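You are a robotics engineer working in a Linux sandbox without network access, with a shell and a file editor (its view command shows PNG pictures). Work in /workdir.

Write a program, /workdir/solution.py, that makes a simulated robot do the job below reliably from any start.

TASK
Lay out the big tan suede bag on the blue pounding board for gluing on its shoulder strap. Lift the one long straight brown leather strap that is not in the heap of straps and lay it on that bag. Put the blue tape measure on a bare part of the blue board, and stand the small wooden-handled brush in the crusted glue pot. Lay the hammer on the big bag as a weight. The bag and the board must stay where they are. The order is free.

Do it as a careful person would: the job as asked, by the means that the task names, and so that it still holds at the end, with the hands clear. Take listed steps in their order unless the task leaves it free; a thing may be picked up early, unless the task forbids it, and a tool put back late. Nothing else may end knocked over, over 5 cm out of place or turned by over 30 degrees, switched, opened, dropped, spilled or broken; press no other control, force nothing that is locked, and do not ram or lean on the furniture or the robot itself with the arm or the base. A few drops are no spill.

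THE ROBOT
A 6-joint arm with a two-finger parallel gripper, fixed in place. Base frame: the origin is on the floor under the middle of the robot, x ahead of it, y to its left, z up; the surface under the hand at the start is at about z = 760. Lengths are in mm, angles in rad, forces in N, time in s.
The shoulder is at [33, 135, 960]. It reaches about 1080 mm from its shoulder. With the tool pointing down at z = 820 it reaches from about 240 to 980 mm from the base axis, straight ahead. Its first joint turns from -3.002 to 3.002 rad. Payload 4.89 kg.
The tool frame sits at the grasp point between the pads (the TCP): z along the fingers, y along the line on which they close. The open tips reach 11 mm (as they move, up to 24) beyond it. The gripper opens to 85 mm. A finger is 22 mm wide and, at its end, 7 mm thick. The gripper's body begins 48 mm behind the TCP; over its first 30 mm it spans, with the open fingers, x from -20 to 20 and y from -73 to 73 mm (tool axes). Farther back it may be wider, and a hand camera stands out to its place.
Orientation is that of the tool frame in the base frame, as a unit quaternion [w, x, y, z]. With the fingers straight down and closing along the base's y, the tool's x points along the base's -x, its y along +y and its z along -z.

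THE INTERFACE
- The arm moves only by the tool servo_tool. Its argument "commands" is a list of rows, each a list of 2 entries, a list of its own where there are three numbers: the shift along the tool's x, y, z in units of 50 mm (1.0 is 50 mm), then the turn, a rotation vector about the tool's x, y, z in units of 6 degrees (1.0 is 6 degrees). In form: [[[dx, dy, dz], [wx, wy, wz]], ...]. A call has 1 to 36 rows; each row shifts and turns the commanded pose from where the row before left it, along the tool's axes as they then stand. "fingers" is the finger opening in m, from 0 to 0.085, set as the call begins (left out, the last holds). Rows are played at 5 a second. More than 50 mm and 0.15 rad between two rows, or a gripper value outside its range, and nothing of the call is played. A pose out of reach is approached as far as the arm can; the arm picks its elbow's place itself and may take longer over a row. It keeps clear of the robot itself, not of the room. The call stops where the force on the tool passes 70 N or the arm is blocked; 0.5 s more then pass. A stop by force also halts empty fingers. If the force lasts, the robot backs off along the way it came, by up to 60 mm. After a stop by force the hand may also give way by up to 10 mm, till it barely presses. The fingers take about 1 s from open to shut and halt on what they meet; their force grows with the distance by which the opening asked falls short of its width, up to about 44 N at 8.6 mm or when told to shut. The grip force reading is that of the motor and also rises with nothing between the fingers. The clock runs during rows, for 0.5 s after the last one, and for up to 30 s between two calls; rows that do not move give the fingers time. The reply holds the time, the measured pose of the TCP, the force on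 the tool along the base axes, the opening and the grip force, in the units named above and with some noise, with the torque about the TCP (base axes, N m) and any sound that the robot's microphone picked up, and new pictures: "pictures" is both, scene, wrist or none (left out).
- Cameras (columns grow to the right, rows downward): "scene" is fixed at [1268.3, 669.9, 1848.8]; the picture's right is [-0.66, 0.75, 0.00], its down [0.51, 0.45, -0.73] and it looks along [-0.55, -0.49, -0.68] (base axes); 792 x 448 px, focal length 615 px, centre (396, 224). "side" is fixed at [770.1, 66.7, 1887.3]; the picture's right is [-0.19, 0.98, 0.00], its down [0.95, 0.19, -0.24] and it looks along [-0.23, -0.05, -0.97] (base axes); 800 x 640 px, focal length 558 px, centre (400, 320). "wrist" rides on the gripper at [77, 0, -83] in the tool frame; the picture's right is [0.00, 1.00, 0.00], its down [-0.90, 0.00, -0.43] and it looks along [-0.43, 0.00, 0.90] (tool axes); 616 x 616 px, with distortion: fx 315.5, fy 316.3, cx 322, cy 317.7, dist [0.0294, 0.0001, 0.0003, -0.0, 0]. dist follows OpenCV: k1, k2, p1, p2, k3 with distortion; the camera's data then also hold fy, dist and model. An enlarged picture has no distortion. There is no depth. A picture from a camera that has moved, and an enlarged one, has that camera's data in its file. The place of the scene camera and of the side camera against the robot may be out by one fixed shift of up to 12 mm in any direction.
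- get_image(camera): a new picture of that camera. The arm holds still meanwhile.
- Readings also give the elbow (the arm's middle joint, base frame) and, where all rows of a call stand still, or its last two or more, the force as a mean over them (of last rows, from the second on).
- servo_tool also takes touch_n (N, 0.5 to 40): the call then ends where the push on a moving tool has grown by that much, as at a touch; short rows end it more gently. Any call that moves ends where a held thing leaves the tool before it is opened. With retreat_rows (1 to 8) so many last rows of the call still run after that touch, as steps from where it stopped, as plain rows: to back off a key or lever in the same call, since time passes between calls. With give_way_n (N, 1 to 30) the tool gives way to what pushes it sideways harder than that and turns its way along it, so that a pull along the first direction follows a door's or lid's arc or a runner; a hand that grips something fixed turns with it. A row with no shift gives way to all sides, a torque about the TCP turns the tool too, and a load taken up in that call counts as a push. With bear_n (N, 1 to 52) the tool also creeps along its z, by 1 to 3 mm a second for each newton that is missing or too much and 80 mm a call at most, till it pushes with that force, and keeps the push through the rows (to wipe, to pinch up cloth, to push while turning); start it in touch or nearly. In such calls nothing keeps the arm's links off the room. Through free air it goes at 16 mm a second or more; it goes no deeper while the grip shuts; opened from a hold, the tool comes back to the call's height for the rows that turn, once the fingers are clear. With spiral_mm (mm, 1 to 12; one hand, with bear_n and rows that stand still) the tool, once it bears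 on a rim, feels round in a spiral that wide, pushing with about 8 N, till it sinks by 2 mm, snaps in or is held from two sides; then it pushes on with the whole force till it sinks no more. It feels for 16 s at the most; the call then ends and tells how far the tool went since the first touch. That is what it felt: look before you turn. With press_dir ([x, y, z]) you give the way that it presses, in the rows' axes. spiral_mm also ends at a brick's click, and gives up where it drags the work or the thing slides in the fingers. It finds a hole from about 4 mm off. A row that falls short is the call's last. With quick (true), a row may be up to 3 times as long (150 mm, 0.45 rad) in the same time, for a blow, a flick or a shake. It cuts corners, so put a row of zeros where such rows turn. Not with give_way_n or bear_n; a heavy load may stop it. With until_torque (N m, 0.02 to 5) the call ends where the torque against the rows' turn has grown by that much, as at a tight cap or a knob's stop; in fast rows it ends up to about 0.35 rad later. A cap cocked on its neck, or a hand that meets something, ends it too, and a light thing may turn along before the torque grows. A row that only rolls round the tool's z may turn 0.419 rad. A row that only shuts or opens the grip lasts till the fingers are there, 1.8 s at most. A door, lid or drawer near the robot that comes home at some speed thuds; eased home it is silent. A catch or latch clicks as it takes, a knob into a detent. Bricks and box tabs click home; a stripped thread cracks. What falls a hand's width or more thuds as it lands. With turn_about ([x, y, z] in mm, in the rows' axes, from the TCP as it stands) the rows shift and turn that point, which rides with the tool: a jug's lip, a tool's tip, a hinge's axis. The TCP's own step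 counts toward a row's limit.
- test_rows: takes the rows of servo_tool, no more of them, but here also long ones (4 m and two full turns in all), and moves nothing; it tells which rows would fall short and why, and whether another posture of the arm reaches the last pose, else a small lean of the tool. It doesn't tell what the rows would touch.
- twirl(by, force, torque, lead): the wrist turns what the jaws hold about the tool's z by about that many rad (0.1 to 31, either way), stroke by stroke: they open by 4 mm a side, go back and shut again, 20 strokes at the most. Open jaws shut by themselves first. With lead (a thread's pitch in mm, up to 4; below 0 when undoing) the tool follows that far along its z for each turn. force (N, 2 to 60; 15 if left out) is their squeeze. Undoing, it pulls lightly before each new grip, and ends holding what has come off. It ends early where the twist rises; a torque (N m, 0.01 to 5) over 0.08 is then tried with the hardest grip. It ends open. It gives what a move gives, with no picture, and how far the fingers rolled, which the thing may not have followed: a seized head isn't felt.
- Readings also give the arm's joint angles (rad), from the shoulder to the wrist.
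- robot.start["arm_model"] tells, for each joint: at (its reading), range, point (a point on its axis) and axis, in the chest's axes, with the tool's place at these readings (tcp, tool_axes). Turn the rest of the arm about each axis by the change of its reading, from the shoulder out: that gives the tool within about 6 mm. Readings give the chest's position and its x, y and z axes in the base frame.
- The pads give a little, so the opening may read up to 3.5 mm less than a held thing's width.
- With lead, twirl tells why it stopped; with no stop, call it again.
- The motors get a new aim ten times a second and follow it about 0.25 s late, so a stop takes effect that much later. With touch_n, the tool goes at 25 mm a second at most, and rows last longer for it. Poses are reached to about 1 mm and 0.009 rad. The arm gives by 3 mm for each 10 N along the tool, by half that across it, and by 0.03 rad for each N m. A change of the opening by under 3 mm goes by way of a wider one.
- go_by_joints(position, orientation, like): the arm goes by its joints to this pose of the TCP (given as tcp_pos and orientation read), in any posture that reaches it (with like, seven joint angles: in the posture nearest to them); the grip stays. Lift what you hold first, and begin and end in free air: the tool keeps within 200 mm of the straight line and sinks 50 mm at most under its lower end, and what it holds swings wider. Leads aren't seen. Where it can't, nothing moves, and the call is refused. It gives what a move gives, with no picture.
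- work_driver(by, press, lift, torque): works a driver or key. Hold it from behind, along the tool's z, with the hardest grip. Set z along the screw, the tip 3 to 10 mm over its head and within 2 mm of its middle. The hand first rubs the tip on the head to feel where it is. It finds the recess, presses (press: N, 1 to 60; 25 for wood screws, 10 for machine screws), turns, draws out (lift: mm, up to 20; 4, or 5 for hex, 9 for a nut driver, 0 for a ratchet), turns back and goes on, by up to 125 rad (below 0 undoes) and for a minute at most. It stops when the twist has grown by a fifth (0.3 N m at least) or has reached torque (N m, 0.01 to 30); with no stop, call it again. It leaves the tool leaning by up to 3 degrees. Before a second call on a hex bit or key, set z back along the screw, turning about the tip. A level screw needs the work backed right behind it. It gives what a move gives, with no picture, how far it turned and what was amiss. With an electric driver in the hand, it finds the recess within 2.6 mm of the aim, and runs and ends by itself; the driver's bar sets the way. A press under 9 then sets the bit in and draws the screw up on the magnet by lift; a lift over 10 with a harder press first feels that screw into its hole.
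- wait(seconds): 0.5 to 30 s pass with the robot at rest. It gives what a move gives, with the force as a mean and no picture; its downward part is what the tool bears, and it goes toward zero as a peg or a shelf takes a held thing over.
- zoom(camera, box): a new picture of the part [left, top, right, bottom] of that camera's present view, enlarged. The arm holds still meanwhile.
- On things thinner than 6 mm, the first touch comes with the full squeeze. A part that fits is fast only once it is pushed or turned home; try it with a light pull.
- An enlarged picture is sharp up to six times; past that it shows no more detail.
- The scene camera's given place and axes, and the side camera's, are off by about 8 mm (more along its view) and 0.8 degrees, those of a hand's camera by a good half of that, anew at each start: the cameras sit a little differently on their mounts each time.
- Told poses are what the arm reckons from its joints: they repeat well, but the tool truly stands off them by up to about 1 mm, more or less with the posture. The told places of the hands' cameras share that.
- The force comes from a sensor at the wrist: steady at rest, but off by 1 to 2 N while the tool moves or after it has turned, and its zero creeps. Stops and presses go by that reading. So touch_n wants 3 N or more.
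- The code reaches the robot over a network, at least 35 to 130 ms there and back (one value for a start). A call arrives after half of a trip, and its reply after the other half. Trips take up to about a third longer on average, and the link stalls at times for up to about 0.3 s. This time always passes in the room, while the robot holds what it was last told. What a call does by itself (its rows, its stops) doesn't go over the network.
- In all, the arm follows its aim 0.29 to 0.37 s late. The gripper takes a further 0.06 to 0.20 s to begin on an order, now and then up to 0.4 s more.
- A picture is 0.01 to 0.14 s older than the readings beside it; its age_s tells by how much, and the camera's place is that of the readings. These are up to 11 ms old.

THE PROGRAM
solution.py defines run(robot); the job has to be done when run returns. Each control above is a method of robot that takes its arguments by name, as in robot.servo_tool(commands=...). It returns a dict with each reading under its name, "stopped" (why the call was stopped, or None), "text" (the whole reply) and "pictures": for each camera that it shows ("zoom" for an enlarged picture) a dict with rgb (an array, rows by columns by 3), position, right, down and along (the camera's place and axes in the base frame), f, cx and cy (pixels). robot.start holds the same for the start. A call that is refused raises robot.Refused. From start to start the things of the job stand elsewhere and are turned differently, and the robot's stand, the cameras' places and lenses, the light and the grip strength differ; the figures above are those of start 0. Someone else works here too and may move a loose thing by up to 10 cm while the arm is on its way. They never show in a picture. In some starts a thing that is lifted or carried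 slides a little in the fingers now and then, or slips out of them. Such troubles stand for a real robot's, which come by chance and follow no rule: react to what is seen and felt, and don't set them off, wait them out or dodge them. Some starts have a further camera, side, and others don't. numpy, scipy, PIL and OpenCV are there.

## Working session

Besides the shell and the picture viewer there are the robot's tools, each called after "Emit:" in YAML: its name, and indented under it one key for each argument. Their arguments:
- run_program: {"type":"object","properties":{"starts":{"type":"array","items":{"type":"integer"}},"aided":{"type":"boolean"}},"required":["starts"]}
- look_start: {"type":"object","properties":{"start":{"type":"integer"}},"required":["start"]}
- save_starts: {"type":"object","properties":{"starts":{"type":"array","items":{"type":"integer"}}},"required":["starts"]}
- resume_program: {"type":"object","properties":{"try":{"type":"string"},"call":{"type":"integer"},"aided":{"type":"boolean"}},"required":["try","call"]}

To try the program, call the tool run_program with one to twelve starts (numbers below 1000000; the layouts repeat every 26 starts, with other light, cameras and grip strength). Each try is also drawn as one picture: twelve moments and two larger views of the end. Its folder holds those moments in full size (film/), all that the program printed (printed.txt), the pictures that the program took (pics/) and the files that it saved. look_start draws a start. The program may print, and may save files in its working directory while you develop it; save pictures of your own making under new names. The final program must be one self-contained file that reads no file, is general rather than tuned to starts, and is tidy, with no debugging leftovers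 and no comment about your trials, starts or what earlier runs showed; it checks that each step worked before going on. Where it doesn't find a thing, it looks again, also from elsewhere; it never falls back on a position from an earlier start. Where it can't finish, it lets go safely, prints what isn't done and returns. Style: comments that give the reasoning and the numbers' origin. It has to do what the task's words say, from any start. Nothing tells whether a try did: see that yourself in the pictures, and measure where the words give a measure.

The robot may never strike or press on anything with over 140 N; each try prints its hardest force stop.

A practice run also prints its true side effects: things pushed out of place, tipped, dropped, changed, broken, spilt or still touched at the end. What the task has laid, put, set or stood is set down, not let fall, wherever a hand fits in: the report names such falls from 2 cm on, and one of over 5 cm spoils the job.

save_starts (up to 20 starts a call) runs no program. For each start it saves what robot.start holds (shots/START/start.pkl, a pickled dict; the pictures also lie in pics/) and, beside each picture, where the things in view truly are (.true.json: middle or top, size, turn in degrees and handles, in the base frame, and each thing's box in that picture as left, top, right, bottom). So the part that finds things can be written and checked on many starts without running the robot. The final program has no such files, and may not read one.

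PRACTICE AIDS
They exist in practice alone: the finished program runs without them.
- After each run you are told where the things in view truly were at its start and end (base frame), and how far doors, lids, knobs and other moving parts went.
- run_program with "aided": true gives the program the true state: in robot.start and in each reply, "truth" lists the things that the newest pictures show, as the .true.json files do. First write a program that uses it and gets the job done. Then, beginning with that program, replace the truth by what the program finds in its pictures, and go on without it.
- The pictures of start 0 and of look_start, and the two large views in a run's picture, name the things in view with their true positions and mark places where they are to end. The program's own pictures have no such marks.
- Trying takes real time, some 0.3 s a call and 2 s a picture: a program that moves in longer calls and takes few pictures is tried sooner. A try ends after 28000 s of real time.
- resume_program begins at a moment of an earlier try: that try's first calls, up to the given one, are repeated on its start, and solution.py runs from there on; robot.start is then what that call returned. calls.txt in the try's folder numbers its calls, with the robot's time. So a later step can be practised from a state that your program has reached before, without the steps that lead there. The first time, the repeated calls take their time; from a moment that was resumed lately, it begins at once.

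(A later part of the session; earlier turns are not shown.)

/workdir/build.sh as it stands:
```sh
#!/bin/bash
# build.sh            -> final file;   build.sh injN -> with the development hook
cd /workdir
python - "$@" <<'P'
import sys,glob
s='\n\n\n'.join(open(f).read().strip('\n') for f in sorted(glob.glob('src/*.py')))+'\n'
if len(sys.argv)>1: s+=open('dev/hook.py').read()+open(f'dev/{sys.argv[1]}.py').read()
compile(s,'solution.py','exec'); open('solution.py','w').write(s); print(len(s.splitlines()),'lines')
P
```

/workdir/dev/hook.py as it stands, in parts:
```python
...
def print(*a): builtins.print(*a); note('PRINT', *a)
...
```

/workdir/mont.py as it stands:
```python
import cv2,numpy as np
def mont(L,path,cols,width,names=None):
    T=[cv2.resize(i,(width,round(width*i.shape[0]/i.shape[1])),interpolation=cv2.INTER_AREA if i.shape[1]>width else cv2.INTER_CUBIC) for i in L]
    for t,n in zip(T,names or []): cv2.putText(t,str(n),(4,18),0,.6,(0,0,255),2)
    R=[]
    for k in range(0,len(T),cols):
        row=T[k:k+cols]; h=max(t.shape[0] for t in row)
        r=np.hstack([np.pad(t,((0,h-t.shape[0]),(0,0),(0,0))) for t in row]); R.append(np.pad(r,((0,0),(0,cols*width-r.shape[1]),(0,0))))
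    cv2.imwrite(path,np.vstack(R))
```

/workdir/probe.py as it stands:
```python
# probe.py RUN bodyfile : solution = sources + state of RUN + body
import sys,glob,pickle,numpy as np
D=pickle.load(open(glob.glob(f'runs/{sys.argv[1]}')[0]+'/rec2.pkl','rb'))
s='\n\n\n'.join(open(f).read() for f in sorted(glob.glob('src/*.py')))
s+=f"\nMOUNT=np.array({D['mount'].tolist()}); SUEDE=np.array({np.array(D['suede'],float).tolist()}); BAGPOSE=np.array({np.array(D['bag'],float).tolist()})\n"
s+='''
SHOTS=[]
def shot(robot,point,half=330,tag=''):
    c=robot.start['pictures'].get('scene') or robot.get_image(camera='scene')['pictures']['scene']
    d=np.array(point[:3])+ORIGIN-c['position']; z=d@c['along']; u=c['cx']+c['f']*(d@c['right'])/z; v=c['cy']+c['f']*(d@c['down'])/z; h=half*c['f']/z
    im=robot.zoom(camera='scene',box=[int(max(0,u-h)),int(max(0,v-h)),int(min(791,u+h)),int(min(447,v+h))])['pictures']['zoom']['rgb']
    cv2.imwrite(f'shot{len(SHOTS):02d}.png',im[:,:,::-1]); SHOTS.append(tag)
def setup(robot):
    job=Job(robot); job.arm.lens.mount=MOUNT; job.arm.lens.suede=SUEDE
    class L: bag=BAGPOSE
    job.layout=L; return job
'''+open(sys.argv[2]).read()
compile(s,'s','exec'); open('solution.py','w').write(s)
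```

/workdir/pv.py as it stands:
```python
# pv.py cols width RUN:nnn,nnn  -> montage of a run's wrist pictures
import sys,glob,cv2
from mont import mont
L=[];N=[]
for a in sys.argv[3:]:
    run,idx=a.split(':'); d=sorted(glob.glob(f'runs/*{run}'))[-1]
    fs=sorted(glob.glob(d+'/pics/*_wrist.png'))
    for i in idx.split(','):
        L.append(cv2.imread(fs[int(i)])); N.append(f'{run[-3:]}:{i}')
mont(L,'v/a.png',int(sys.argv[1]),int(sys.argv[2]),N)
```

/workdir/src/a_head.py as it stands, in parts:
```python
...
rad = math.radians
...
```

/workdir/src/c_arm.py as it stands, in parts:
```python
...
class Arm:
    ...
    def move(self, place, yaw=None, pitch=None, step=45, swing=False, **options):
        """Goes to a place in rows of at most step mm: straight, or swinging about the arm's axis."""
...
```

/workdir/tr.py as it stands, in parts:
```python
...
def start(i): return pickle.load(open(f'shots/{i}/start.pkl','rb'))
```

Emit:
run_program:
  starts: [437841,613498,905739,52004,795998,426956,90959,269867,195508,636105,801856,422756]

```text
start 437841: the program ran to its end; ended at 371 s after 208 calls; force stops 0; side effects: none; picture: runs/035_start437841/film.png
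truly, at the start (base frame, mm): long shoulder strap middle [400.0, -51.0, 761.0], its own corners [[379.0, 269.0, 761.0], [395.0, -371.0, 761.0], [421.0, -370.0, 761.0], [405.0, 269.0, 761.0]], 100% lying open; suede shoulder bag middle [754.0, 312.0, 788.0]; tape measure middle [294.0, 113.0, 793.0], turned 58.0 degrees; pounding board top [825.0, 235.0, 770.0], turned -87.0 degrees; glue brush middle [527.0, -167.0, 763.0], turned 124.0 degrees; crusted glue pot middle [476.0, -441.0, 801.0], turned 34.0 degrees; cobbler's hammer middle [685.0, -308.0, 774.0], turned -90.0 degrees
truly, at the end (base frame, mm): long shoulder strap middle [798.0, 315.0, 791.0], its own corners [[1038.0, 524.0, 781.0], [547.0, 124.0, 831.0], [563.0, 104.0, 825.0], [1054.0, 504.0, 779.0]], 100% lying open; suede shoulder bag middle [748.0, 316.0, 786.0]; tape measure middle [656.0, 22.0, 803.0], turned 0.0 degrees; pounding board top [825.0, 235.0, 770.0], turned -87.0 degrees; glue brush middle [503.0, -407.0, 868.0], turned -127.0 degrees; crusted glue pot middle [482.0, -434.0, 801.0], turned 35.0 degrees; cobbler's hammer middle [843.0, 155.0, 793.0], turned -53.0 degrees
All done.

start 613498: the program ran to its end; ended at 358 s after 212 calls; force stops 0; side effects: none; picture: runs/035_start613498/film.png
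truly, at the start (base frame, mm): long shoulder strap middle [400.0, -51.0, 761.0], its own corners [[379.0, 269.0, 761.0], [395.0, -371.0, 761.0], [421.0, -370.0, 761.0], [405.0, 269.0, 761.0]], 100% lying open; suede shoulder bag middle [754.0, 312.0, 788.0]; tape measure middle [500.0, 30.0, 793.0], turned -90.0 degrees; pounding board top [825.0, 235.0, 770.0], turned -87.0 degrees; glue brush middle [510.0, -113.0, 763.0], turned -90.0 degrees; crusted glue pot middle [550.0, -300.0, 801.0], turned -90.0 degrees; cobbler's hammer middle [685.0, -308.0, 774.0], turned -90.0 degrees
truly, at the end (base frame, mm): long shoulder strap middle [801.0, 321.0, 793.0], its own corners [[1052.0, 515.0, 781.0], [539.0, 148.0, 840.0], [552.0, 127.0, 834.0], [1067.0, 494.0, 779.0]], 100% lying open; suede shoulder bag middle [754.0, 312.0, 786.0]; tape measure middle [688.0, 27.0, 803.0], turned 179.0 degrees; pounding board top [825.0, 235.0, 770.0], turned -87.0 degrees; glue brush middle [566.0, -261.0, 868.0], turned -111.0 degrees; crusted glue pot middle [554.0, -292.0, 801.0], turned -90.0 degrees; cobbler's hammer middle [852.0, 142.0, 793.0], turned -57.0 degrees; leather offcut middle [829.0, -281.0, 761.0], its own corners [[868.0, -245.0, 761.0], [779.0, -298.0, 761.0], [790.0, -317.0, 761.0], [879.0, -264.0, 761.0]], 100% lying open; small suede bag with D-rings middle [913.0, -493.0, 803.0]
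All done.

start 905739: the program ran to its end; ended at 344 s after 208 calls; force stops 0; side effects: none; picture: runs/035_start905739/film.png
truly, at the start (base frame, mm): long shoulder strap middle [400.0, -51.0, 761.0], its own corners [[379.0, 269.0, 761.0], [395.0, -371.0, 761.0], [421.0, -370.0, 761.0], [405.0, 269.0, 761.0]], 100% lying open; suede shoulder bag middle [754.0, 312.0, 788.0]; tape measure middle [516.0, -143.0, 793.0], turned 91.0 degrees; pounding board top [825.0, 235.0, 770.0], turned -87.0 degrees; glue brush middle [310.0, -195.0, 763.0], turned -101.0 degrees; crusted glue pot middle [405.0, -466.0, 801.0], turned 100.0 degrees; cobbler's hammer middle [685.0, -308.0, 774.0], turned -90.0 degrees
truly, at the end (base frame, mm): long shoulder strap middle [801.0, 318.0, 791.0], its own corners [[1048.0, 518.0, 780.0], [546.0, 135.0, 835.0], [561.0, 114.0, 828.0], [1064.0, 498.0, 776.0]], 100% lying open; suede shoulder bag middle [749.0, 315.0, 786.0]; tape measure middle [658.0, 24.0, 803.0], turned 180.0 degrees; pounding board top [825.0, 235.0, 770.0], turned -87.0 degrees; glue brush middle [433.0, -436.0, 868.0], turned -133.0 degrees; crusted glue pot middle [410.0, -461.0, 801.0], turned 100.0 degrees; cobbler's hammer middle [844.0, 154.0, 793.0], turned -54.0 degrees
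All done.

start 52004: the program ran to its end; ended at 350 s after 208 calls; force stops 0; side effects: none; picture: runs/035_start52004/film.png
truly, at the start (base frame, mm): long shoulder strap middle [400.0, -151.0, 761.0], its own corners [[379.0, 169.0, 761.0], [395.0, -471.0, 761.0], [421.0, -470.0, 761.0], [405.0, 169.0, 761.0]], 100% lying open; suede shoulder bag middle [754.0, 212.0, 788.0]; tape measure middle [520.0, -255.0, 793.0], turned -141.0 degrees; pounding board top [825.0, 135.0, 770.0], turned -87.0 degrees; glue brush middle [354.0, -182.0, 763.0], turned 90.0 degrees; crusted glue pot middle [488.0, -628.0, 801.0], turned -78.0 degrees; cobbler's hammer middle [685.0, -408.0, 774.0], turned -90.0 degrees; blue pounding board middle [825.0, 135.0, 765.0], turned -87.0 degrees
truly, at the end (base frame, mm): long shoulder strap middle [783.0, 251.0, 797.0], its own corners [[1015.0, 461.0, 761.0], [529.0, 68.0, 847.0], [543.0, 47.0, 839.0], [1032.0, 442.0, 761.0]], 100% lying open; suede shoulder bag middle [754.0, 212.0, 786.0]; tape measure middle [657.0, -73.0, 803.0], turned 179.0 degrees; pounding board top [825.0, 135.0, 770.0], turned -87.0 degrees; glue brush middle [527.0, -609.0, 868.0], turned -151.0 degrees; crusted glue pot middle [499.0, -624.0, 801.0], turned -76.0 degrees; cobbler's hammer middle [847.0, 45.0, 793.0], turned -56.0 degrees
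All done.

start 795998: the program ran to its end; ended at 546 s after 373 calls; force stops 0; side effects: none; picture: runs/035_start795998/film.png
truly, at the start (base frame, mm): long shoulder strap middle [350.0, 49.0, 761.0], its own corners [[329.0, 369.0, 761.0], [345.0, -271.0, 761.0], [371.0, -270.0, 761.0], [355.0, 369.0, 761.0]], 100% lying open; suede shoulder bag middle [704.0, 412.0, 788.0]; tape measure middle [460.0, 27.0, 793.0], turned 112.0 degrees; pounding board top [775.0, 335.0, 770.0], turned -87.0 degrees; glue brush middle [466.0, -76.0, 763.0], turned 27.0 degrees; crusted glue pot middle [500.0, -200.0, 801.0], turned -90.0 degrees; cobbler's hammer middle [635.0, -208.0, 774.0], turned -90.0 degrees
truly, at the end (base frame, mm): long shoulder strap middle [780.0, 441.0, 793.0], its own corners [[1032.0, 605.0, 769.0], [680.0, 276.0, 779.0], [683.0, 267.0, 804.0], [1043.0, 583.0, 761.0]], 92% lying open; suede shoulder bag middle [704.0, 413.0, 786.0]; tape measure middle [611.0, 127.0, 803.0], turned 179.0 degrees; pounding board top [775.0, 335.0, 770.0], turned -87.0 degrees; glue brush middle [509.0, -159.0, 868.0], turned -104.0 degrees; crusted glue pot middle [501.0, -192.0, 801.0], turned -91.0 degrees; cobbler's hammer middle [795.0, 249.0, 793.0], turned -55.0 degrees; leather offcut middle [779.0, -181.0, 761.0], its own corners [[818.0, -145.0, 761.0], [729.0, -198.0, 761.0], [740.0, -217.0, 761.0], [829.0, -164.0, 761.0]], 100% lying open; small suede bag with D-rings middle [863.0, -393.0, 803.0]
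strap: the long strap is nowhere to be seen
strap: the long strap is nowhere to be seen
strap: the long strap is nowhere to be seen
strap: the long strap is nowhere to be seen
strap: the long strap is nowhere to be seen
strap: the long strap is nowhere to be seen
Not done: the strap isn't on the bag.

start 426956: the program ran to its end; ended at 361 s after 212 calls; force stops 0; side effects: none; picture: runs/035_start426956/film.png
truly, at the start (base frame, mm): long shoulder strap middle [400.0, 48.0, 761.0], its own corners [[379.0, 367.0, 761.0], [396.0, -273.0, 761.0], [422.0, -272.0, 761.0], [405.0, 368.0, 761.0]], 100% lying open; suede shoulder bag middle [754.0, 412.0, 788.0]; tape measure middle [448.0, 84.0, 793.0], turned -102.0 degrees; pounding board top [825.0, 335.0, 770.0], turned -87.0 degrees; glue brush middle [533.0, -15.0, 763.0], turned 163.0 degrees; crusted glue pot middle [478.0, -309.0, 801.0], turned 51.0 degrees; cobbler's hammer middle [685.0, -208.0, 774.0], turned -90.0 degrees
truly, at the end (base frame, mm): long shoulder strap middle [803.0, 419.0, 793.0], its own corners [[1057.0, 610.0, 780.0], [541.0, 246.0, 839.0], [555.0, 225.0, 833.0], [1071.0, 589.0, 778.0]], 100% lying open; suede shoulder bag middle [754.0, 412.0, 786.0]; tape measure middle [656.0, 128.0, 803.0], turned 179.0 degrees; pounding board top [825.0, 335.0, 770.0], turned -87.0 degrees; glue brush middle [497.0, -274.0, 868.0], turned -116.0 degrees; crusted glue pot middle [482.0, -305.0, 801.0], turned 51.0 degrees; cobbler's hammer middle [852.0, 244.0, 793.0], turned -56.0 degrees
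All done.

start 90959: the program ran to its end; ended at 395 s after 225 calls; force stops 0; side effects: none; picture: runs/035_start90959/film.png
truly, at the start (base frame, mm): long shoulder strap middle [400.0, -51.0, 761.0], its own corners [[379.0, 269.0, 761.0], [395.0, -371.0, 761.0], [421.0, -370.0, 761.0], [405.0, 269.0, 761.0]], 100% lying open; suede shoulder bag middle [754.0, 312.0, 788.0]; tape measure middle [311.0, -69.0, 793.0], turned -23.0 degrees; pounding board top [825.0, 235.0, 770.0], turned -87.0 degrees; glue brush middle [503.0, -164.0, 763.0], turned 93.0 degrees; crusted glue pot middle [500.0, -507.0, 801.0], turned -177.0 degrees; cobbler's hammer middle [685.0, -308.0, 774.0], turned -90.0 degrees
truly, at the end (base frame, mm): long shoulder strap middle [799.0, 316.0, 792.0], its own corners [[1049.0, 513.0, 780.0], [542.0, 134.0, 835.0], [557.0, 114.0, 828.0], [1064.0, 492.0, 775.0]], 100% lying open; suede shoulder bag middle [750.0, 315.0, 786.0]; tape measure middle [658.0, 25.0, 803.0], turned -1.0 degrees; pounding board top [825.0, 235.0, 770.0], turned -87.0 degrees; glue brush middle [535.0, -472.0, 868.0], turned 46.0 degrees; crusted glue pot middle [514.0, -494.0, 801.0], turned -174.0 degrees; cobbler's hammer middle [845.0, 153.0, 793.0], turned -54.0 degrees
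tape: it slipped out of the fingers
All done.

start 269867: the program ran to its end; ended at 378 s after 214 calls; force stops 0; side effects: none; picture: runs/035_start269867/film.png
truly, at the start (base frame, mm): long shoulder strap middle [401.0, -51.0, 762.0], its own corners [[379.0, 269.0, 761.0], [398.0, -371.0, 761.0], [424.0, -370.0, 761.0], [405.0, 269.0, 761.0]], 100% lying open; suede shoulder bag middle [754.0, 312.0, 788.0]; tape measure middle [342.0, -70.0, 793.0], turned -179.0 degrees; pounding board top [825.0, 235.0, 770.0], turned -87.0 degrees; glue brush middle [478.0, -153.0, 763.0], turned 42.0 degrees; crusted glue pot middle [489.0, -473.0, 801.0], turned 160.0 degrees; cobbler's hammer middle [685.0, -308.0, 774.0], turned -90.0 degrees
truly, at the end (base frame, mm): long shoulder strap middle [800.0, 318.0, 793.0], its own corners [[1062.0, 498.0, 779.0], [533.0, 153.0, 842.0], [546.0, 132.0, 835.0], [1075.0, 477.0, 773.0]], 100% lying open; suede shoulder bag middle [754.0, 312.0, 786.0]; tape measure middle [662.0, 26.0, 803.0], turned 179.0 degrees; pounding board top [825.0, 235.0, 770.0], turned -87.0 degrees; glue brush middle [517.0, -440.0, 868.0], turned -131.0 degrees; crusted glue pot middle [496.0, -464.0, 801.0], turned 161.0 degrees; cobbler's hammer middle [852.0, 138.0, 793.0], turned -57.0 degrees
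All done.

start 195508: the program ran to its end; ended at 345 s after 210 calls; force stops 0; side effects: none; picture: runs/035_start195508/film.png
truly, at the start (base frame, mm): long shoulder strap middle [248.0, 318.0, 761.0], its own corners [[7.0, 529.0, 761.0], [470.0, 87.0, 761.0], [488.0, 106.0, 761.0], [25.0, 548.0, 761.0]], 100% lying open; suede shoulder bag middle [242.0, 825.0, 788.0]; tape measure middle [111.0, 539.0, 793.0], turned -90.0 degrees; pounding board top [346.0, 820.0, 770.0], turned -42.0 degrees; glue brush middle [519.0, 189.0, 763.0], turned 42.0 degrees; crusted glue pot middle [656.0, 72.0, 801.0], turned 141.0 degrees; cobbler's hammer middle [632.0, 338.0, 774.0], turned -45.0 degrees; leather offcut middle [714.0, 458.0, 761.0], its own corners [[716.0, 512.0, 761.0], [691.0, 410.0, 761.0], [712.0, 405.0, 761.0], [737.0, 506.0, 761.0]], 100% lying open
truly, at the end (base frame, mm): long shoulder strap middle [279.0, 844.0, 792.0], its own corners [[316.0, 1161.0, 786.0], [227.0, 533.0, 824.0], [252.0, 529.0, 818.0], [341.0, 1156.0, 782.0]], 100% lying open; suede shoulder bag middle [242.0, 825.0, 786.0]; tape measure middle [377.0, 554.0, 803.0], turned -137.0 degrees; pounding board top [346.0, 820.0, 770.0], turned -42.0 degrees; glue brush middle [642.0, 115.0, 868.0], turned -72.0 degrees; crusted glue pot middle [653.0, 82.0, 801.0], turned 143.0 degrees; cobbler's hammer middle [423.0, 775.0, 793.0], turned -11.0 degrees
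All done.

start 636105: the program ran to its end; ended at 361 s after 212 calls; force stops 0; side effects: none; picture: runs/035_start636105/film.png
truly, at the start (base frame, mm): long shoulder strap middle [400.0, -51.0, 761.0], its own corners [[379.0, 269.0, 761.0], [395.0, -371.0, 761.0], [421.0, -370.0, 761.0], [405.0, 269.0, 761.0]], 100% lying open; suede shoulder bag middle [754.0, 312.0, 788.0]; tape measure middle [459.0, 233.0, 793.0], turned -160.0 degrees; pounding board top [825.0, 235.0, 770.0], turned -87.0 degrees; glue brush middle [302.0, -139.0, 763.0], turned 117.0 degrees; crusted glue pot middle [550.0, -300.0, 801.0], turned -90.0 degrees; cobbler's hammer middle [685.0, -308.0, 774.0], turned -90.0 degrees
truly, at the end (base frame, mm): long shoulder strap middle [795.0, 321.0, 793.0], its own corners [[1046.0, 518.0, 781.0], [537.0, 142.0, 838.0], [552.0, 121.0, 832.0], [1060.0, 497.0, 777.0]], 100% lying open; suede shoulder bag middle [748.0, 316.0, 786.0]; tape measure middle [660.0, 23.0, 803.0], turned 179.0 degrees; pounding board top [825.0, 235.0, 770.0], turned -87.0 degrees; glue brush middle [565.0, -259.0, 868.0], turned -111.0 degrees; crusted glue pot middle [554.0, -289.0, 801.0], turned -91.0 degrees; cobbler's hammer middle [851.0, 145.0, 794.0], turned -56.0 degrees; leather offcut middle [829.0, -281.0, 761.0], its own corners [[868.0, -245.0, 761.0], [779.0, -298.0, 761.0], [790.0, -317.0, 761.0], [879.0, -264.0, 761.0]], 100% lying open
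All done.

start 801856: the program ran to its end; ended at 345 s after 208 calls; force stops 0; side effects: none; picture: runs/035_start801856/film.png
truly, at the start (base frame, mm): long shoulder strap middle [350.0, -101.0, 761.0], its own corners [[329.0, 219.0, 761.0], [345.0, -421.0, 761.0], [371.0, -420.0, 761.0], [355.0, 219.0, 761.0]], 100% lying open; suede shoulder bag middle [704.0, 262.0, 788.0]; tape measure middle [450.0, -20.0, 793.0], turned -90.0 degrees; pounding board top [775.0, 185.0, 770.0], turned -87.0 degrees; glue brush middle [460.0, -163.0, 763.0], turned -90.0 degrees; crusted glue pot middle [500.0, -350.0, 801.0], turned -90.0 degrees; cobbler's hammer middle [635.0, -358.0, 774.0], turned -90.0 degrees
truly, at the end (base frame, mm): long shoulder strap middle [752.0, 264.0, 792.0], its own corners [[1003.0, 459.0, 781.0], [493.0, 84.0, 834.0], [508.0, 63.0, 828.0], [1018.0, 437.0, 779.0]], 100% lying open; suede shoulder bag middle [704.0, 262.0, 786.0]; tape measure middle [610.0, -25.0, 803.0], turned -1.0 degrees; pounding board top [775.0, 185.0, 770.0], turned -87.0 degrees; glue brush middle [520.0, -310.0, 868.0], turned -118.0 degrees; crusted glue pot middle [505.0, -340.0, 801.0], turned -90.0 degrees; cobbler's hammer middle [795.0, 98.0, 793.0], turned -55.0 degrees; leather offcut middle [779.0, -331.0, 761.0], its own corners [[818.0, -295.0, 761.0], [729.0, -348.0, 761.0], [740.0, -367.0, 761.0], [829.0, -314.0, 761.0]], 100% lying open
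All done.

start 422756: the program ran to its end; ended at 432 s after 261 calls; force stops 0; side effects: none; picture: runs/035_start422756/film.png
truly, at the start (base frame, mm): long shoulder strap middle [401.0, -251.0, 764.0], its own corners [[378.0, 68.0, 761.0], [401.0, -571.0, 761.0], [427.0, -570.0, 761.0], [404.0, 69.0, 761.0]], 100% lying open; suede shoulder bag middle [754.0, 112.0, 788.0]; tape measure middle [323.0, -32.0, 793.0], turned 49.0 degrees; pounding board top [825.0, 35.0, 770.0], turned -87.0 degrees; glue brush middle [361.0, -291.0, 764.0], turned 170.0 degrees; crusted glue pot middle [498.0, -485.0, 801.0], turned 95.0 degrees; cobbler's hammer middle [685.0, -508.0, 774.0], turned -90.0 degrees
truly, at the end (base frame, mm): long shoulder strap middle [815.0, 135.0, 791.0], its own corners [[1062.0, 331.0, 766.0], [556.0, -41.0, 837.0], [570.0, -62.0, 830.0], [1078.0, 311.0, 766.0]], 100% lying open; suede shoulder bag middle [752.0, 110.0, 786.0]; tape measure middle [657.0, -172.0, 803.0], turned 0.0 degrees; pounding board top [825.0, 35.0, 770.0], turned -87.0 degrees; glue brush middle [528.0, -453.0, 868.0], turned -132.0 degrees; crusted glue pot middle [506.0, -478.0, 801.0], turned 95.0 degrees; cobbler's hammer middle [853.0, -55.0, 793.0], turned -55.0 degrees
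strap: the fingers shut to 0 mm, not to about 5 mm
All done.
```

```bash
cd /workdir; cp solution.py fallback_035.py; ls runs/035_start795998/film; ls runs/035_start795998/pics | grep wrist.png | wc -l; python pv.py 3 520 035_start795998:33,34,44 035_start52004:33,-6 035_start422756:-6
```

```text
00_0s.png
01_26s.png
02_53s.png
03_79s.png
04_102s.png
05_139s.png
06_174s.png
07_226s.png
08_290s.png
09_360s.png
10_446s.png
11_546s.png
100
```

View /workdir/v/a.png

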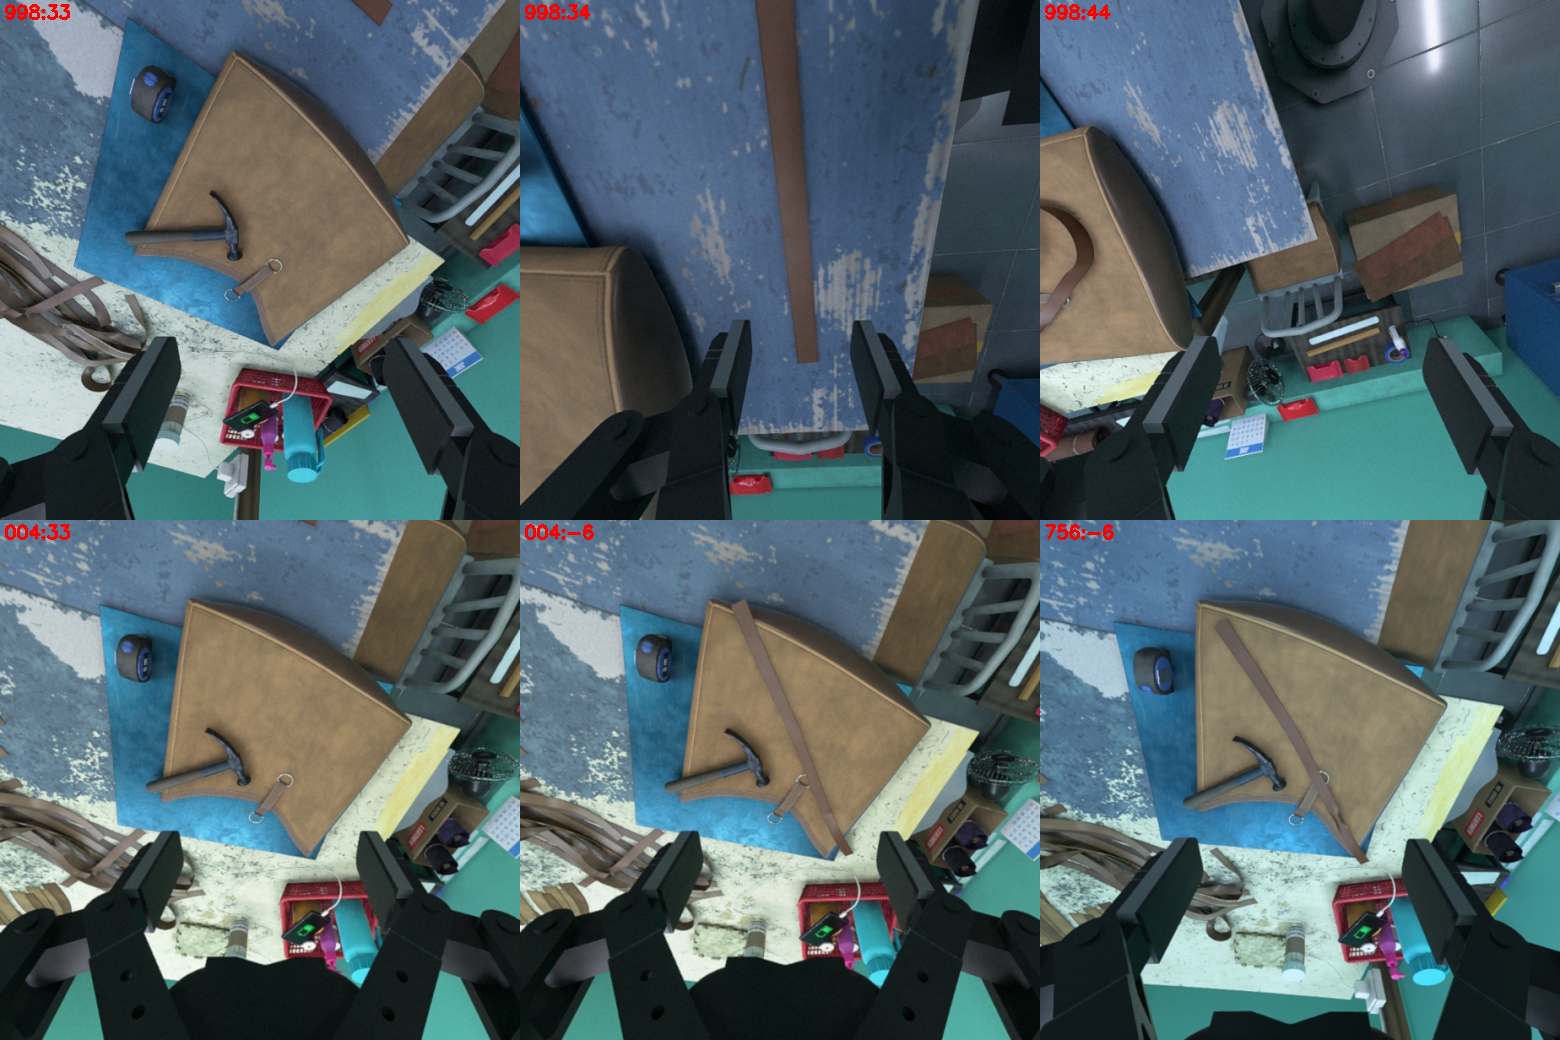

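```bash
cd /workdir && python pv.py 3 520 035_start795998:45,41,42 && cp v/a.png v/b.png && ./build.sh inj0
```

```text
1074 lines
```

View /workdir/v/b.png

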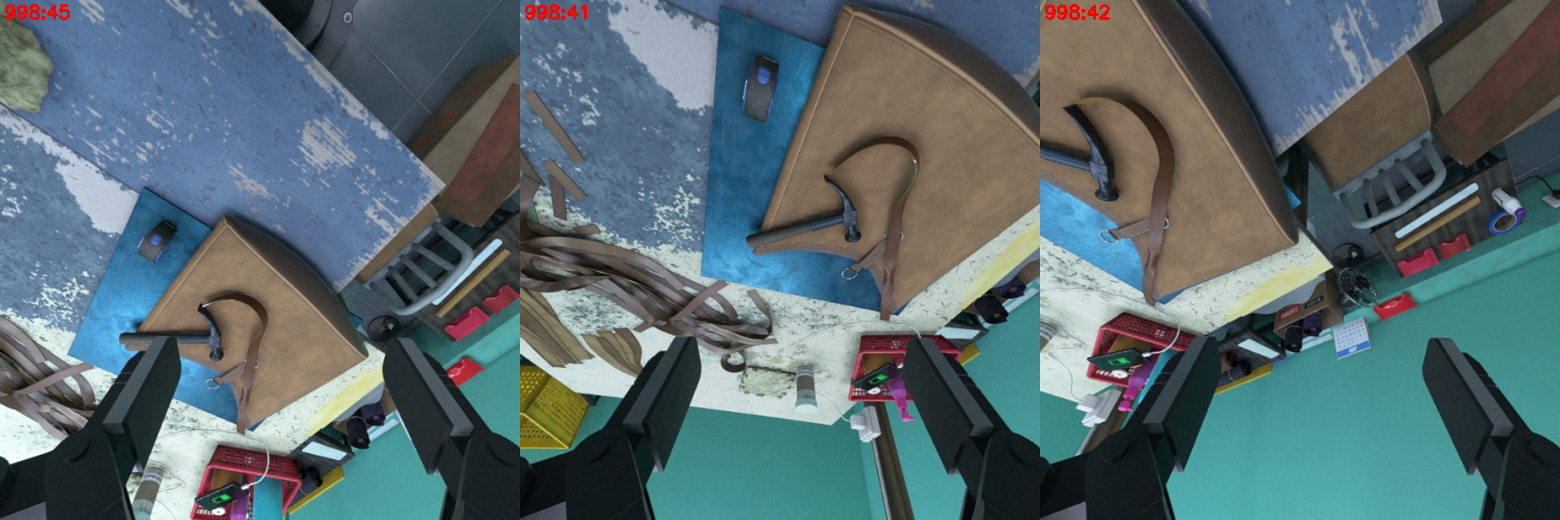

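Emit:
run_program:
  starts: [795998,52004]
  aided: true

```text
start 795998: the program ran to its end; ended at 332 s after 208 calls; force stops 0; side effects: none; picture: runs/036_start795998/film.png
truly, at the start (base frame, mm): long shoulder strap middle [350.0, 49.0, 761.0], its own corners [[329.0, 369.0, 761.0], [345.0, -271.0, 761.0], [371.0, -270.0, 761.0], [355.0, 369.0, 761.0]], 100% lying open; suede shoulder bag middle [704.0, 412.0, 788.0]; tape measure middle [460.0, 27.0, 793.0], turned 112.0 degrees; pounding board top [775.0, 335.0, 770.0], turned -87.0 degrees; glue brush middle [466.0, -76.0, 763.0], turned 27.0 degrees; crusted glue pot middle [500.0, -200.0, 801.0], turned -90.0 degrees; cobbler's hammer middle [635.0, -208.0, 774.0], turned -90.0 degrees
truly, at the end (base frame, mm): long shoulder strap middle [747.0, 422.0, 794.0], its own corners [[998.0, 617.0, 780.0], [484.0, 252.0, 841.0], [497.0, 231.0, 834.0], [1013.0, 596.0, 779.0]], 100% lying open; suede shoulder bag middle [704.0, 412.0, 786.0]; tape measure middle [611.0, 126.0, 803.0], turned 179.0 degrees; pounding board top [775.0, 335.0, 770.0], turned -87.0 degrees; glue brush middle [510.0, -158.0, 868.0], turned -104.0 degrees; crusted glue pot middle [501.0, -191.0, 801.0], turned -91.0 degrees; cobbler's hammer middle [795.0, 249.0, 793.0], turned -55.0 degrees; leather offcut middle [779.0, -181.0, 761.0], its own corners [[818.0, -145.0, 761.0], [729.0, -198.0, 761.0], [740.0, -217.0, 761.0], [829.0, -164.0, 761.0]], 100% lying open
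All done.

start 52004: the program ran to its end; ended at 470 s after 282 calls; force stops 0; side effects: none; picture: runs/036_start52004/film.png
truly, at the start (base frame, mm): long shoulder strap middle [400.0, -151.0, 761.0], its own corners [[379.0, 169.0, 761.0], [395.0, -471.0, 761.0], [421.0, -470.0, 761.0], [405.0, 169.0, 761.0]], 100% lying open; suede shoulder bag middle [754.0, 212.0, 788.0]; tape measure middle [520.0, -255.0, 793.0], turned -141.0 degrees; pounding board top [825.0, 135.0, 770.0], turned -87.0 degrees; glue brush middle [354.0, -182.0, 763.0], turned 90.0 degrees; crusted glue pot middle [488.0, -628.0, 801.0], turned -78.0 degrees; cobbler's hammer middle [685.0, -408.0, 774.0], turned -90.0 degrees; blue pounding board middle [825.0, 135.0, 765.0], turned -87.0 degrees
truly, at the end (base frame, mm): long shoulder strap middle [801.0, 215.0, 793.0], its own corners [[1062.0, 397.0, 779.0], [535.0, 47.0, 839.0], [548.0, 26.0, 832.0], [1075.0, 375.0, 772.0]], 100% lying open; suede shoulder bag middle [754.0, 212.0, 786.0]; tape measure middle [659.0, -72.0, 803.0], turned 179.0 degrees; pounding board top [825.0, 135.0, 770.0], turned -87.0 degrees; glue brush middle [526.0, -609.0, 868.0], turned -151.0 degrees; crusted glue pot middle [497.0, -625.0, 801.0], turned -77.0 degrees; cobbler's hammer middle [847.0, 46.0, 793.0], turned -57.0 degrees
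brush: the brush didn't come down on the pot's floor
All done.
```

```bash
cd /workdir && grep -n get_image runs/035_start795998/calls.txt | sed -n 33,36p; awk '$1>=140 && $1<=168' runs/035_start795998/calls.txt | tr '\n' ';'; echo; grep -n "strap/approach" -A24 runs/036_start795998/log.txt | cut -c1-150; echo; grep -n "PRINT brush" -B9 -A4 runs/036_start52004/log.txt | cut -c1-200
```

```text
142:142 227.4 s get_image
146:146 234.6 s get_image
169:169 286.6 s get_image
172:172 289.8 s get_image
140 226.3 s servo_tool;141 227.4 s servo_tool;142 227.4 s get_image;143 232.5 s servo_tool;144 233.5 s servo_tool;145 234.6 s servo_tool;146 234.6 s get_image;147 235.7 s servo_tool;148 243.6 s servo_tool;149 245.6 s servo_tool;150 246.5 s servo_tool;151 247.4 s servo_tool;152 249.2 s servo_tool;153 251.5 s servo_tool;154 256.2 s servo_tool;155 259.8 s servo_tool;156 261.7 s servo_tool;157 263.2 s servo_tool;158 265.2 s servo_tool;159 267.8 s servo_tool;160 271.1 s servo_tool;161 273.3 s servo_tool;162 274.6 s servo_tool;163 276.9 s servo_tool;164 278.9 s servo_tool;165 280.2 s servo_tool;166 281.9 s servo_tool;167 285.5 s servo_tool;168 286.6 s servo_tool;
188:  pic 33 strap/approach ([290.0, 49.0, 1.0], None, None, 1.0)
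189-   trace 1 views 320 [289.  48.] [282. 368.]
190-  147 rows1 [285.4 204.7 170.3] F [1.3, 4.8, -0.5] Tq [-0.7, 0.03, -0.12] w 45.2 t 233.1  
191-  148 rows36 [285.6 203.9  30. ] F [0.6, 0.9, 0.6] Tq [-0.13, 0.07, -0.01] w 44.8 t 241.0 {'touch_n': 4} 
192-  149 rows7 [285.9 204.   21.9] F [0.3, 0.8, 0.0] Tq [-0.09, 0.05, 0.0] w 45.2 t 242.9 {'touch_n': 4} stopped in row 6: the force on the tool chan
193-  150 rows1 [285.5 204.   27.1] F [-0.7, -0.2, -0.8] Tq [0.02, -0.09, -0.02] w 45.2 t 243.8  
194-  151 rows1 [285.7 203.9  24.2] F [-0.4, -0.4, -0.7] Tq [0.06, -0.05, -0.01] w 44.8 t 244.7  
195-  152 rows3 [285.6 203.9  24.4] F [-0.1, 0.1, 0.0] Tq [-0.01, -0.04, -0.03] w 17.3 t 246.6 {'fingers': 0.016} 
196-  153 rows3 [286.1 203.7  24.7] F [0.1, -0.7, -0.3] Tq [0.08, 0.02, -0.01] w 3.2 t 248.8 {'fingers': 0.0} 
197-  154 rows20 [289.8  52.6 584.5] F [-0.4, 0.2, -1.4] Tq [-0.04, -0.07, -0.03] w 3.2 t 253.5  
198-  155 rows14 [429.5 225.  584.9] F [-0.7, 1.5, 0.4] Tq [-0.22, -0.1, -0.03] w 3.6 t 257.0  
199-  156 rows6 [429.5 225.  584.9] F [-0.9, 1.1, 0.7] Tq [-0.19, -0.09, -0.02] w 3.6 t 258.8  
200-  157 rows4 [429.6 223.4 520.2] F [-0.3, 2.0, 1.0] Tq [-0.31, 0.0, -0.06] w 3.6 t 260.3  
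201-  158 rows7 [525.6 296.3 509.9] F [-0.6, 1.3, -0.1] Tq [-0.16, -0.1, -0.04] w 3.6 t 262.4  
202-  159 rows9 [610.2 357.1 404. ] F [-1.1, 2.2, 0.7] Tq [-0.31, -0.13, -0.1] w 3.6 t 264.8  
203-  160 rows13 [706.2 428.8 219.7] F [-0.5, 2.1, 0.5] Tq [-0.28, -0.07, -0.07] w 3.6 t 268.1  
204-  161 rows8 [779.8 483.  120.8] F [-0.3, 1.4, 0.7] Tq [-0.21, -0.02, -0.02] w 3.6 t 270.4  
205-  162 rows3 [800.3 498.   74.5] F [-0.2, 1.7, 1.2] Tq [-0.27, 0.03, -0.03] w 3.6 t 271.6  
206-  163 rows10 [802.8 499.9  49.9] F [-0.7, -0.1, 1.2] Tq [0.05, -0.13, 0.0] w 3.6 t 273.7 {'touch_n': 3} stopped in row 8: the force on the tool ch
207-  164 rows3 [802.5 499.6  49. ] F [-0.6, -0.4, 0.1] Tq [0.03, -0.06, -0.02] w 45.5 t 275.8 {'fingers': 0.0456} 
208-  165 rows3 [755.4 464.1 148.8] F [-0.6, 0.6, -0.5] Tq [-0.05, -0.1, -0.09] w 45.5 t 277.0  
209-RESULT False cpu 2.5
210-STEP strap
211-  166 rows5 [736.2 453.4 220.1] F [-1.4, -1.3, -0.7] Tq [0.14, -0.12, -0.05] w 45.5 t 278.7  
212-  167 rows14 [248.  337.9 441. ] F [-0.2, -2.1, -1.6] Tq [0.28, 0.05, -0.05] w 85.1 t 282.1 {'fingers': 0.085} 

116-  87 rows8 [ 293.4 -207.8  220.2] F [-0.3, 0.3, -0.7] Tq [-0.06, -0.05, -0.01] w 12.9 t 154.5  
117-  88 rows31 [ 372.7 -658.1  220.7] F [0.6, -6.0, 2.8] Tq [0.76, 0.21, -0.06] w 12.9 t 161.4  
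118-  89 rows2 [ 372.7 -658.   220.5] F [0.8, -5.7, 3.0] Tq [0.72, 0.25, -0.05] w 12.9 t 162.5  
119-  pic 18 brush ([352.0, -670.0, 189.0], -151.0, 16, None)
120-   fit POT r160 0.73 [ 431.  -629.5    0. ] 2 err [ 2.1  2.6 79.8]
121-  91 rows13 [ 423.4 -634.9  229. ] F [1.2, -4.6, -0.7] Tq [0.0, 0.04, 0.66] w 12.9 t 166.1  
122-  92 rows1 [ 423.1 -632.9  205.2] F [1.8, -4.2, -0.6] Tq [-0.02, 0.07, 0.68] w 12.9 t 166.9  
123-  93 rows2 [ 423.1 -632.7  205.2] F [1.8, -4.3, -0.2] Tq [-0.03, 0.12, 0.68] w 12.9 t 168.1  
124-  94 rows22 [ 423.1 -633.1  187.9] F [-0.6, -0.2, 0.6] Tq [0.01, -0.05, -0.01] w 12.9 t 170.0 {'touch_n': 3} stopped in row 7: the force on the tool changed by as much as was asked; the commanded 
125:PRINT brush: the brush didn't come down on the pot's floor
126-  95 rows5 [ 423.  -632.5  277.7] F [-0.2, 0.0, -0.7] Tq [0.02, -0.08, -0.04] w 12.9 t 171.7  
127-  96 rows36 [ 420.7 -559.   268.6] F [0.5, -0.5, 1.2] Tq [-0.12, 0.1, 0.09] w 12.9 t 173.8  
128-  97 rows4 [ 427.5 -562.1  261.7] F [0.2, -0.2, 1.1] Tq [-0.15, 0.08, 0.03] w 12.9 t 174.9  
129-  98 rows36 [ 427.2 -560.2  259.7] F [0.2, -0.4, 0.0] Tq [0.0, 0.04, 0.06] w 12.9 t 175.8 {'touch_n': 4} 
```

```bash
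cd /workdir && sed -n 105,142p runs/036_start52004/log.txt | cut -c1-175; cat > dev/p_back.py <<'E'
def run(robot):
    job=setup(robot); arm=job.arm
    print(arm.place,math.degrees(arm.yaw),math.degrees(arm.pitch),robot.start['joint angles'])
    real=robot.servo_tool
    class R:
        Refused=robot.Refused
        def servo_tool(s,**k):
            r=real(**k); print(len(k['commands']),r['stopped'],r['joint angles'],r['text'][:330]); return r
    arm.robot=R()
    arm.move((293,-208,220),rad(90),0.0,step=28,swing=True)
E
python probe.py 036_start52004 dev/p_back.py
```

```text
  77 rows16 [ 294.2 -207.   220.9] F [0.0, 2.8, -1.2] Tq [-0.35, -0.02, 0.01] w 30.3 t 136.9 {'fingers': 0.03} 
  78 rows3 [ 293.7 -206.4  120.4] F [0.1, 2.7, -0.7] Tq [-0.37, -0.01, 0.02] w 30.3 t 138.2  
  79 rows2 [ 293.7 -206.5  120.3] F [0.1, 2.8, -0.7] Tq [-0.38, -0.02, 0.02] w 30.3 t 139.3  
  pic 17 brush/take_from_bench/approach ([294.0, -182.0, 3.0], 90.0, 0, None)
   fit BRUSH r30 0.76 [ 293.5 -207.5    0. ] 89 err [-25.5   0.5  -0.5]
  81 rows1 [ 293.8 -207.4  120.2] F [0.1, 3.0, -1.0] Tq [-0.39, -0.01, 0.02] w 30.3 t 140.5  
  82 rows23 [ 293.9 -207.5   30.9] F [0.3, 0.0, -0.1] Tq [-0.01, 0.02, 0.02] w 30.3 t 145.8 {'touch_n': 4} 
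  83 rows7 [ 294.1 -207.2   23.4] F [0.0, 0.5, 1.6] Tq [0.04, -0.01, -0.02] w 30.3 t 147.6 {'touch_n': 4} stopped in row 6: the force on the tool changed by as much as was ask
  84 rows1 [ 293.9 -207.1   27.9] F [-0.6, 0.2, -1.0] Tq [-0.01, -0.1, -0.03] w 30.3 t 148.6  
  85 rows1 [ 294.1 -207.2   25.8] F [-0.4, 0.2, -0.7] Tq [-0.03, -0.05, -0.01] w 30.3 t 149.5  
  86 rows3 [ 294.2 -207.2   24.5] F [-0.2, -0.1, -0.2] Tq [0.01, -0.03, 0.0] w 12.9 t 151.4 {'fingers': 0.0} 
  87 rows8 [ 293.4 -207.8  220.2] F [-0.3, 0.3, -0.7] Tq [-0.06, -0.05, -0.01] w 12.9 t 154.5  
  88 rows31 [ 372.7 -658.1  220.7] F [0.6, -6.0, 2.8] Tq [0.76, 0.21, -0.06] w 12.9 t 161.4  
  89 rows2 [ 372.7 -658.   220.5] F [0.8, -5.7, 3.0] Tq [0.72, 0.25, -0.05] w 12.9 t 162.5  
  pic 18 brush ([352.0, -670.0, 189.0], -151.0, 16, None)
   fit POT r160 0.73 [ 431.  -629.5    0. ] 2 err [ 2.1  2.6 79.8]
  91 rows13 [ 423.4 -634.9  229. ] F [1.2, -4.6, -0.7] Tq [0.0, 0.04, 0.66] w 12.9 t 166.1  
  92 rows1 [ 423.1 -632.9  205.2] F [1.8, -4.2, -0.6] Tq [-0.02, 0.07, 0.68] w 12.9 t 166.9  
  93 rows2 [ 423.1 -632.7  205.2] F [1.8, -4.3, -0.2] Tq [-0.03, 0.12, 0.68] w 12.9 t 168.1  
  94 rows22 [ 423.1 -633.1  187.9] F [-0.6, -0.2, 0.6] Tq [0.01, -0.05, -0.01] w 12.9 t 170.0 {'touch_n': 3} stopped in row 7: the force on the tool changed by as much as was 
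PRINT brush: the brush didn't come down on the pot's floor
  95 rows5 [ 423.  -632.5  277.7] F [-0.2, 0.0, -0.7] Tq [0.02, -0.08, -0.04] w 12.9 t 171.7  
  96 rows36 [ 420.7 -559.   268.6] F [0.5, -0.5, 1.2] Tq [-0.12, 0.1, 0.09] w 12.9 t 173.8  
  97 rows4 [ 427.5 -562.1  261.7] F [0.2, -0.2, 1.1] Tq [-0.15, 0.08, 0.03] w 12.9 t 174.9  
  98 rows36 [ 427.2 -560.2  259.7] F [0.2, -0.4, 0.0] Tq [0.0, 0.04, 0.06] w 12.9 t 175.8 {'touch_n': 4} 
  99 rows25 [ 432.  -562.8  161.1] F [0.1, 0.1, 0.0] Tq [-0.03, 0.01, -0.01] w 12.9 t 181.5 {'touch_n': 4} 
  100 rows3 [ 432.  -562.7  161.1] F [-0.2, -0.1, 0.3] Tq [-0.03, 0.0, -0.03] w 28.9 t 183.0 {'fingers': 0.0289} 
  101 rows11 [ 431.4 -562.2  219.7] F [-1.2, -1.5, 1.3] Tq [0.24, -0.18, -0.09] w 28.9 t 185.9  
  102 rows1 [ 432.2 -562.8  220.6] F [-1.5, -1.4, 1.3] Tq [0.23, -0.22, -0.09] w 28.9 t 186.8  
STEP brush
  103 rows8 [ 465.4 -681.5  219.9] F [-1.5, 0.5, 0.9] Tq [-0.04, -0.23, -0.1] w 85.3 t 189.1 {'fingers': 0.085} 
  104 rows2 [ 465.4 -681.2  219.6] F [-1.6, 0.0, 0.9] Tq [0.03, -0.25, -0.07] w 85.3 t 190.2  
  pic 19 brush/find ([499.0, -469.0, 3.0], -141.0, 0, None)
   fit POT r160 0.72 [ 429.5 -627.5    0. ] -3 err [-0.2  1.6 74.7]
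  106 rows6 [ 382.6 -618.3  320.5] F [-1.7, 1.2, 0.2] Tq [-0.11, -0.3, -0.07] w 85.3 t 192.3  
  107 rows2 [ 383.  -618.2  320.5] F [-2.0, 1.1, 0.4] Tq [-0.1, -0.35, -0.07] w 85.3 t 193.4  
  pic 20 brush/look_into ([499.0, -469.0, 3.0], -141.0, 0, None)
  109 rows12 [ 420.8 -674.8  320.2] F [-2.1, 4.4, -1.3] Tq [-0.52, -0.41, -0.04] w 85.3 t 196.7  
```

Emit:
resume_program:
  try: "036_start52004"
  call: 95

```text
start 52004: the program ran to its end; ended at 175 s after 2 calls; force stops 0; side effects: glue brush is still touched; picture: runs/037_start52004/film.png
truly, at the start (base frame, mm): long shoulder strap middle [400.0, -151.0, 761.0], its own corners [[379.0, 169.0, 761.0], [395.0, -471.0, 761.0], [421.0, -470.0, 761.0], [405.0, 169.0, 761.0]], 100% lying open; suede shoulder bag middle [754.0, 212.0, 788.0]; tape measure middle [520.0, -255.0, 793.0], turned -141.0 degrees; pounding board top [825.0, 135.0, 770.0], turned -87.0 degrees; glue brush middle [354.0, -182.0, 763.0], turned 90.0 degrees; crusted glue pot middle [488.0, -628.0, 801.0], turned -78.0 degrees; cobbler's hammer middle [685.0, -408.0, 774.0], turned -90.0 degrees; blue pounding board middle [825.0, 135.0, 765.0], turned -87.0 degrees
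truly, at the end (base frame, mm): long shoulder strap middle [400.0, -151.0, 761.0], its own corners [[379.0, 169.0, 761.0], [395.0, -471.0, 761.0], [421.0, -470.0, 761.0], [405.0, 169.0, 761.0]], 100% lying open; suede shoulder bag middle [754.0, 212.0, 786.0]; tape measure middle [659.0, -72.0, 803.0], turned 179.0 degrees; pounding board top [825.0, 135.0, 770.0], turned -87.0 degrees; glue brush middle [499.0, -544.0, 986.0], turned -63.0 degrees; crusted glue pot middle [488.0, -628.0, 801.0], turned -78.0 degrees; cobbler's hammer middle [847.0, 46.0, 793.0], turned -57.0 degrees
[ 423.  -632.5  277.7] -150.99724469436123 -84.38153414433268 [-1.468, 0.979, 0.0, 0.689, 0.344, 0.414, 0.23]
36 None [-1.333, 1.265, 0.0, 0.023, 0.122, 0.935, 0.243] clock: 173.8
tcp_pos: [480.6, -559.1, 1028.2]
orientation: [-0.311, 0.684, 0.437, 0.495]
ft_force: [0.4, -0.6, 1.2]
torque: [-0.12, 0.1, 0.09]
gripper_width: 12.9
grip_force: 32.1
joint angles: [-1.333, 1.265, 0.0, 0.023, 0.122, 0.935, 0.243]
elbow: [162.0, -391.9, 1087.9]
out of reach, approached as far as the arm can: row 7 (r
4 None [-1.323, 1.258, 0.0, 0.035, 0.178, 0.941, 0.171] clock: 174.9
tcp_pos: [487.5, -562.1, 1021.8]
orientation: [-0.279, 0.668, 0.481, 0.495]
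ft_force: [-0.2, 0.1, 0.9]
torque: [-0.13, 0.06, -0.05]
gripper_width: 12.9
grip_force: 31.6
joint angles: [-1.323, 1.258, 0.0, 0.035, 0.178, 0.941, 0.171]
elbow: [165.9, -390.0, 1091.1]
out of reach, approached as far as the arm can: row 2
```

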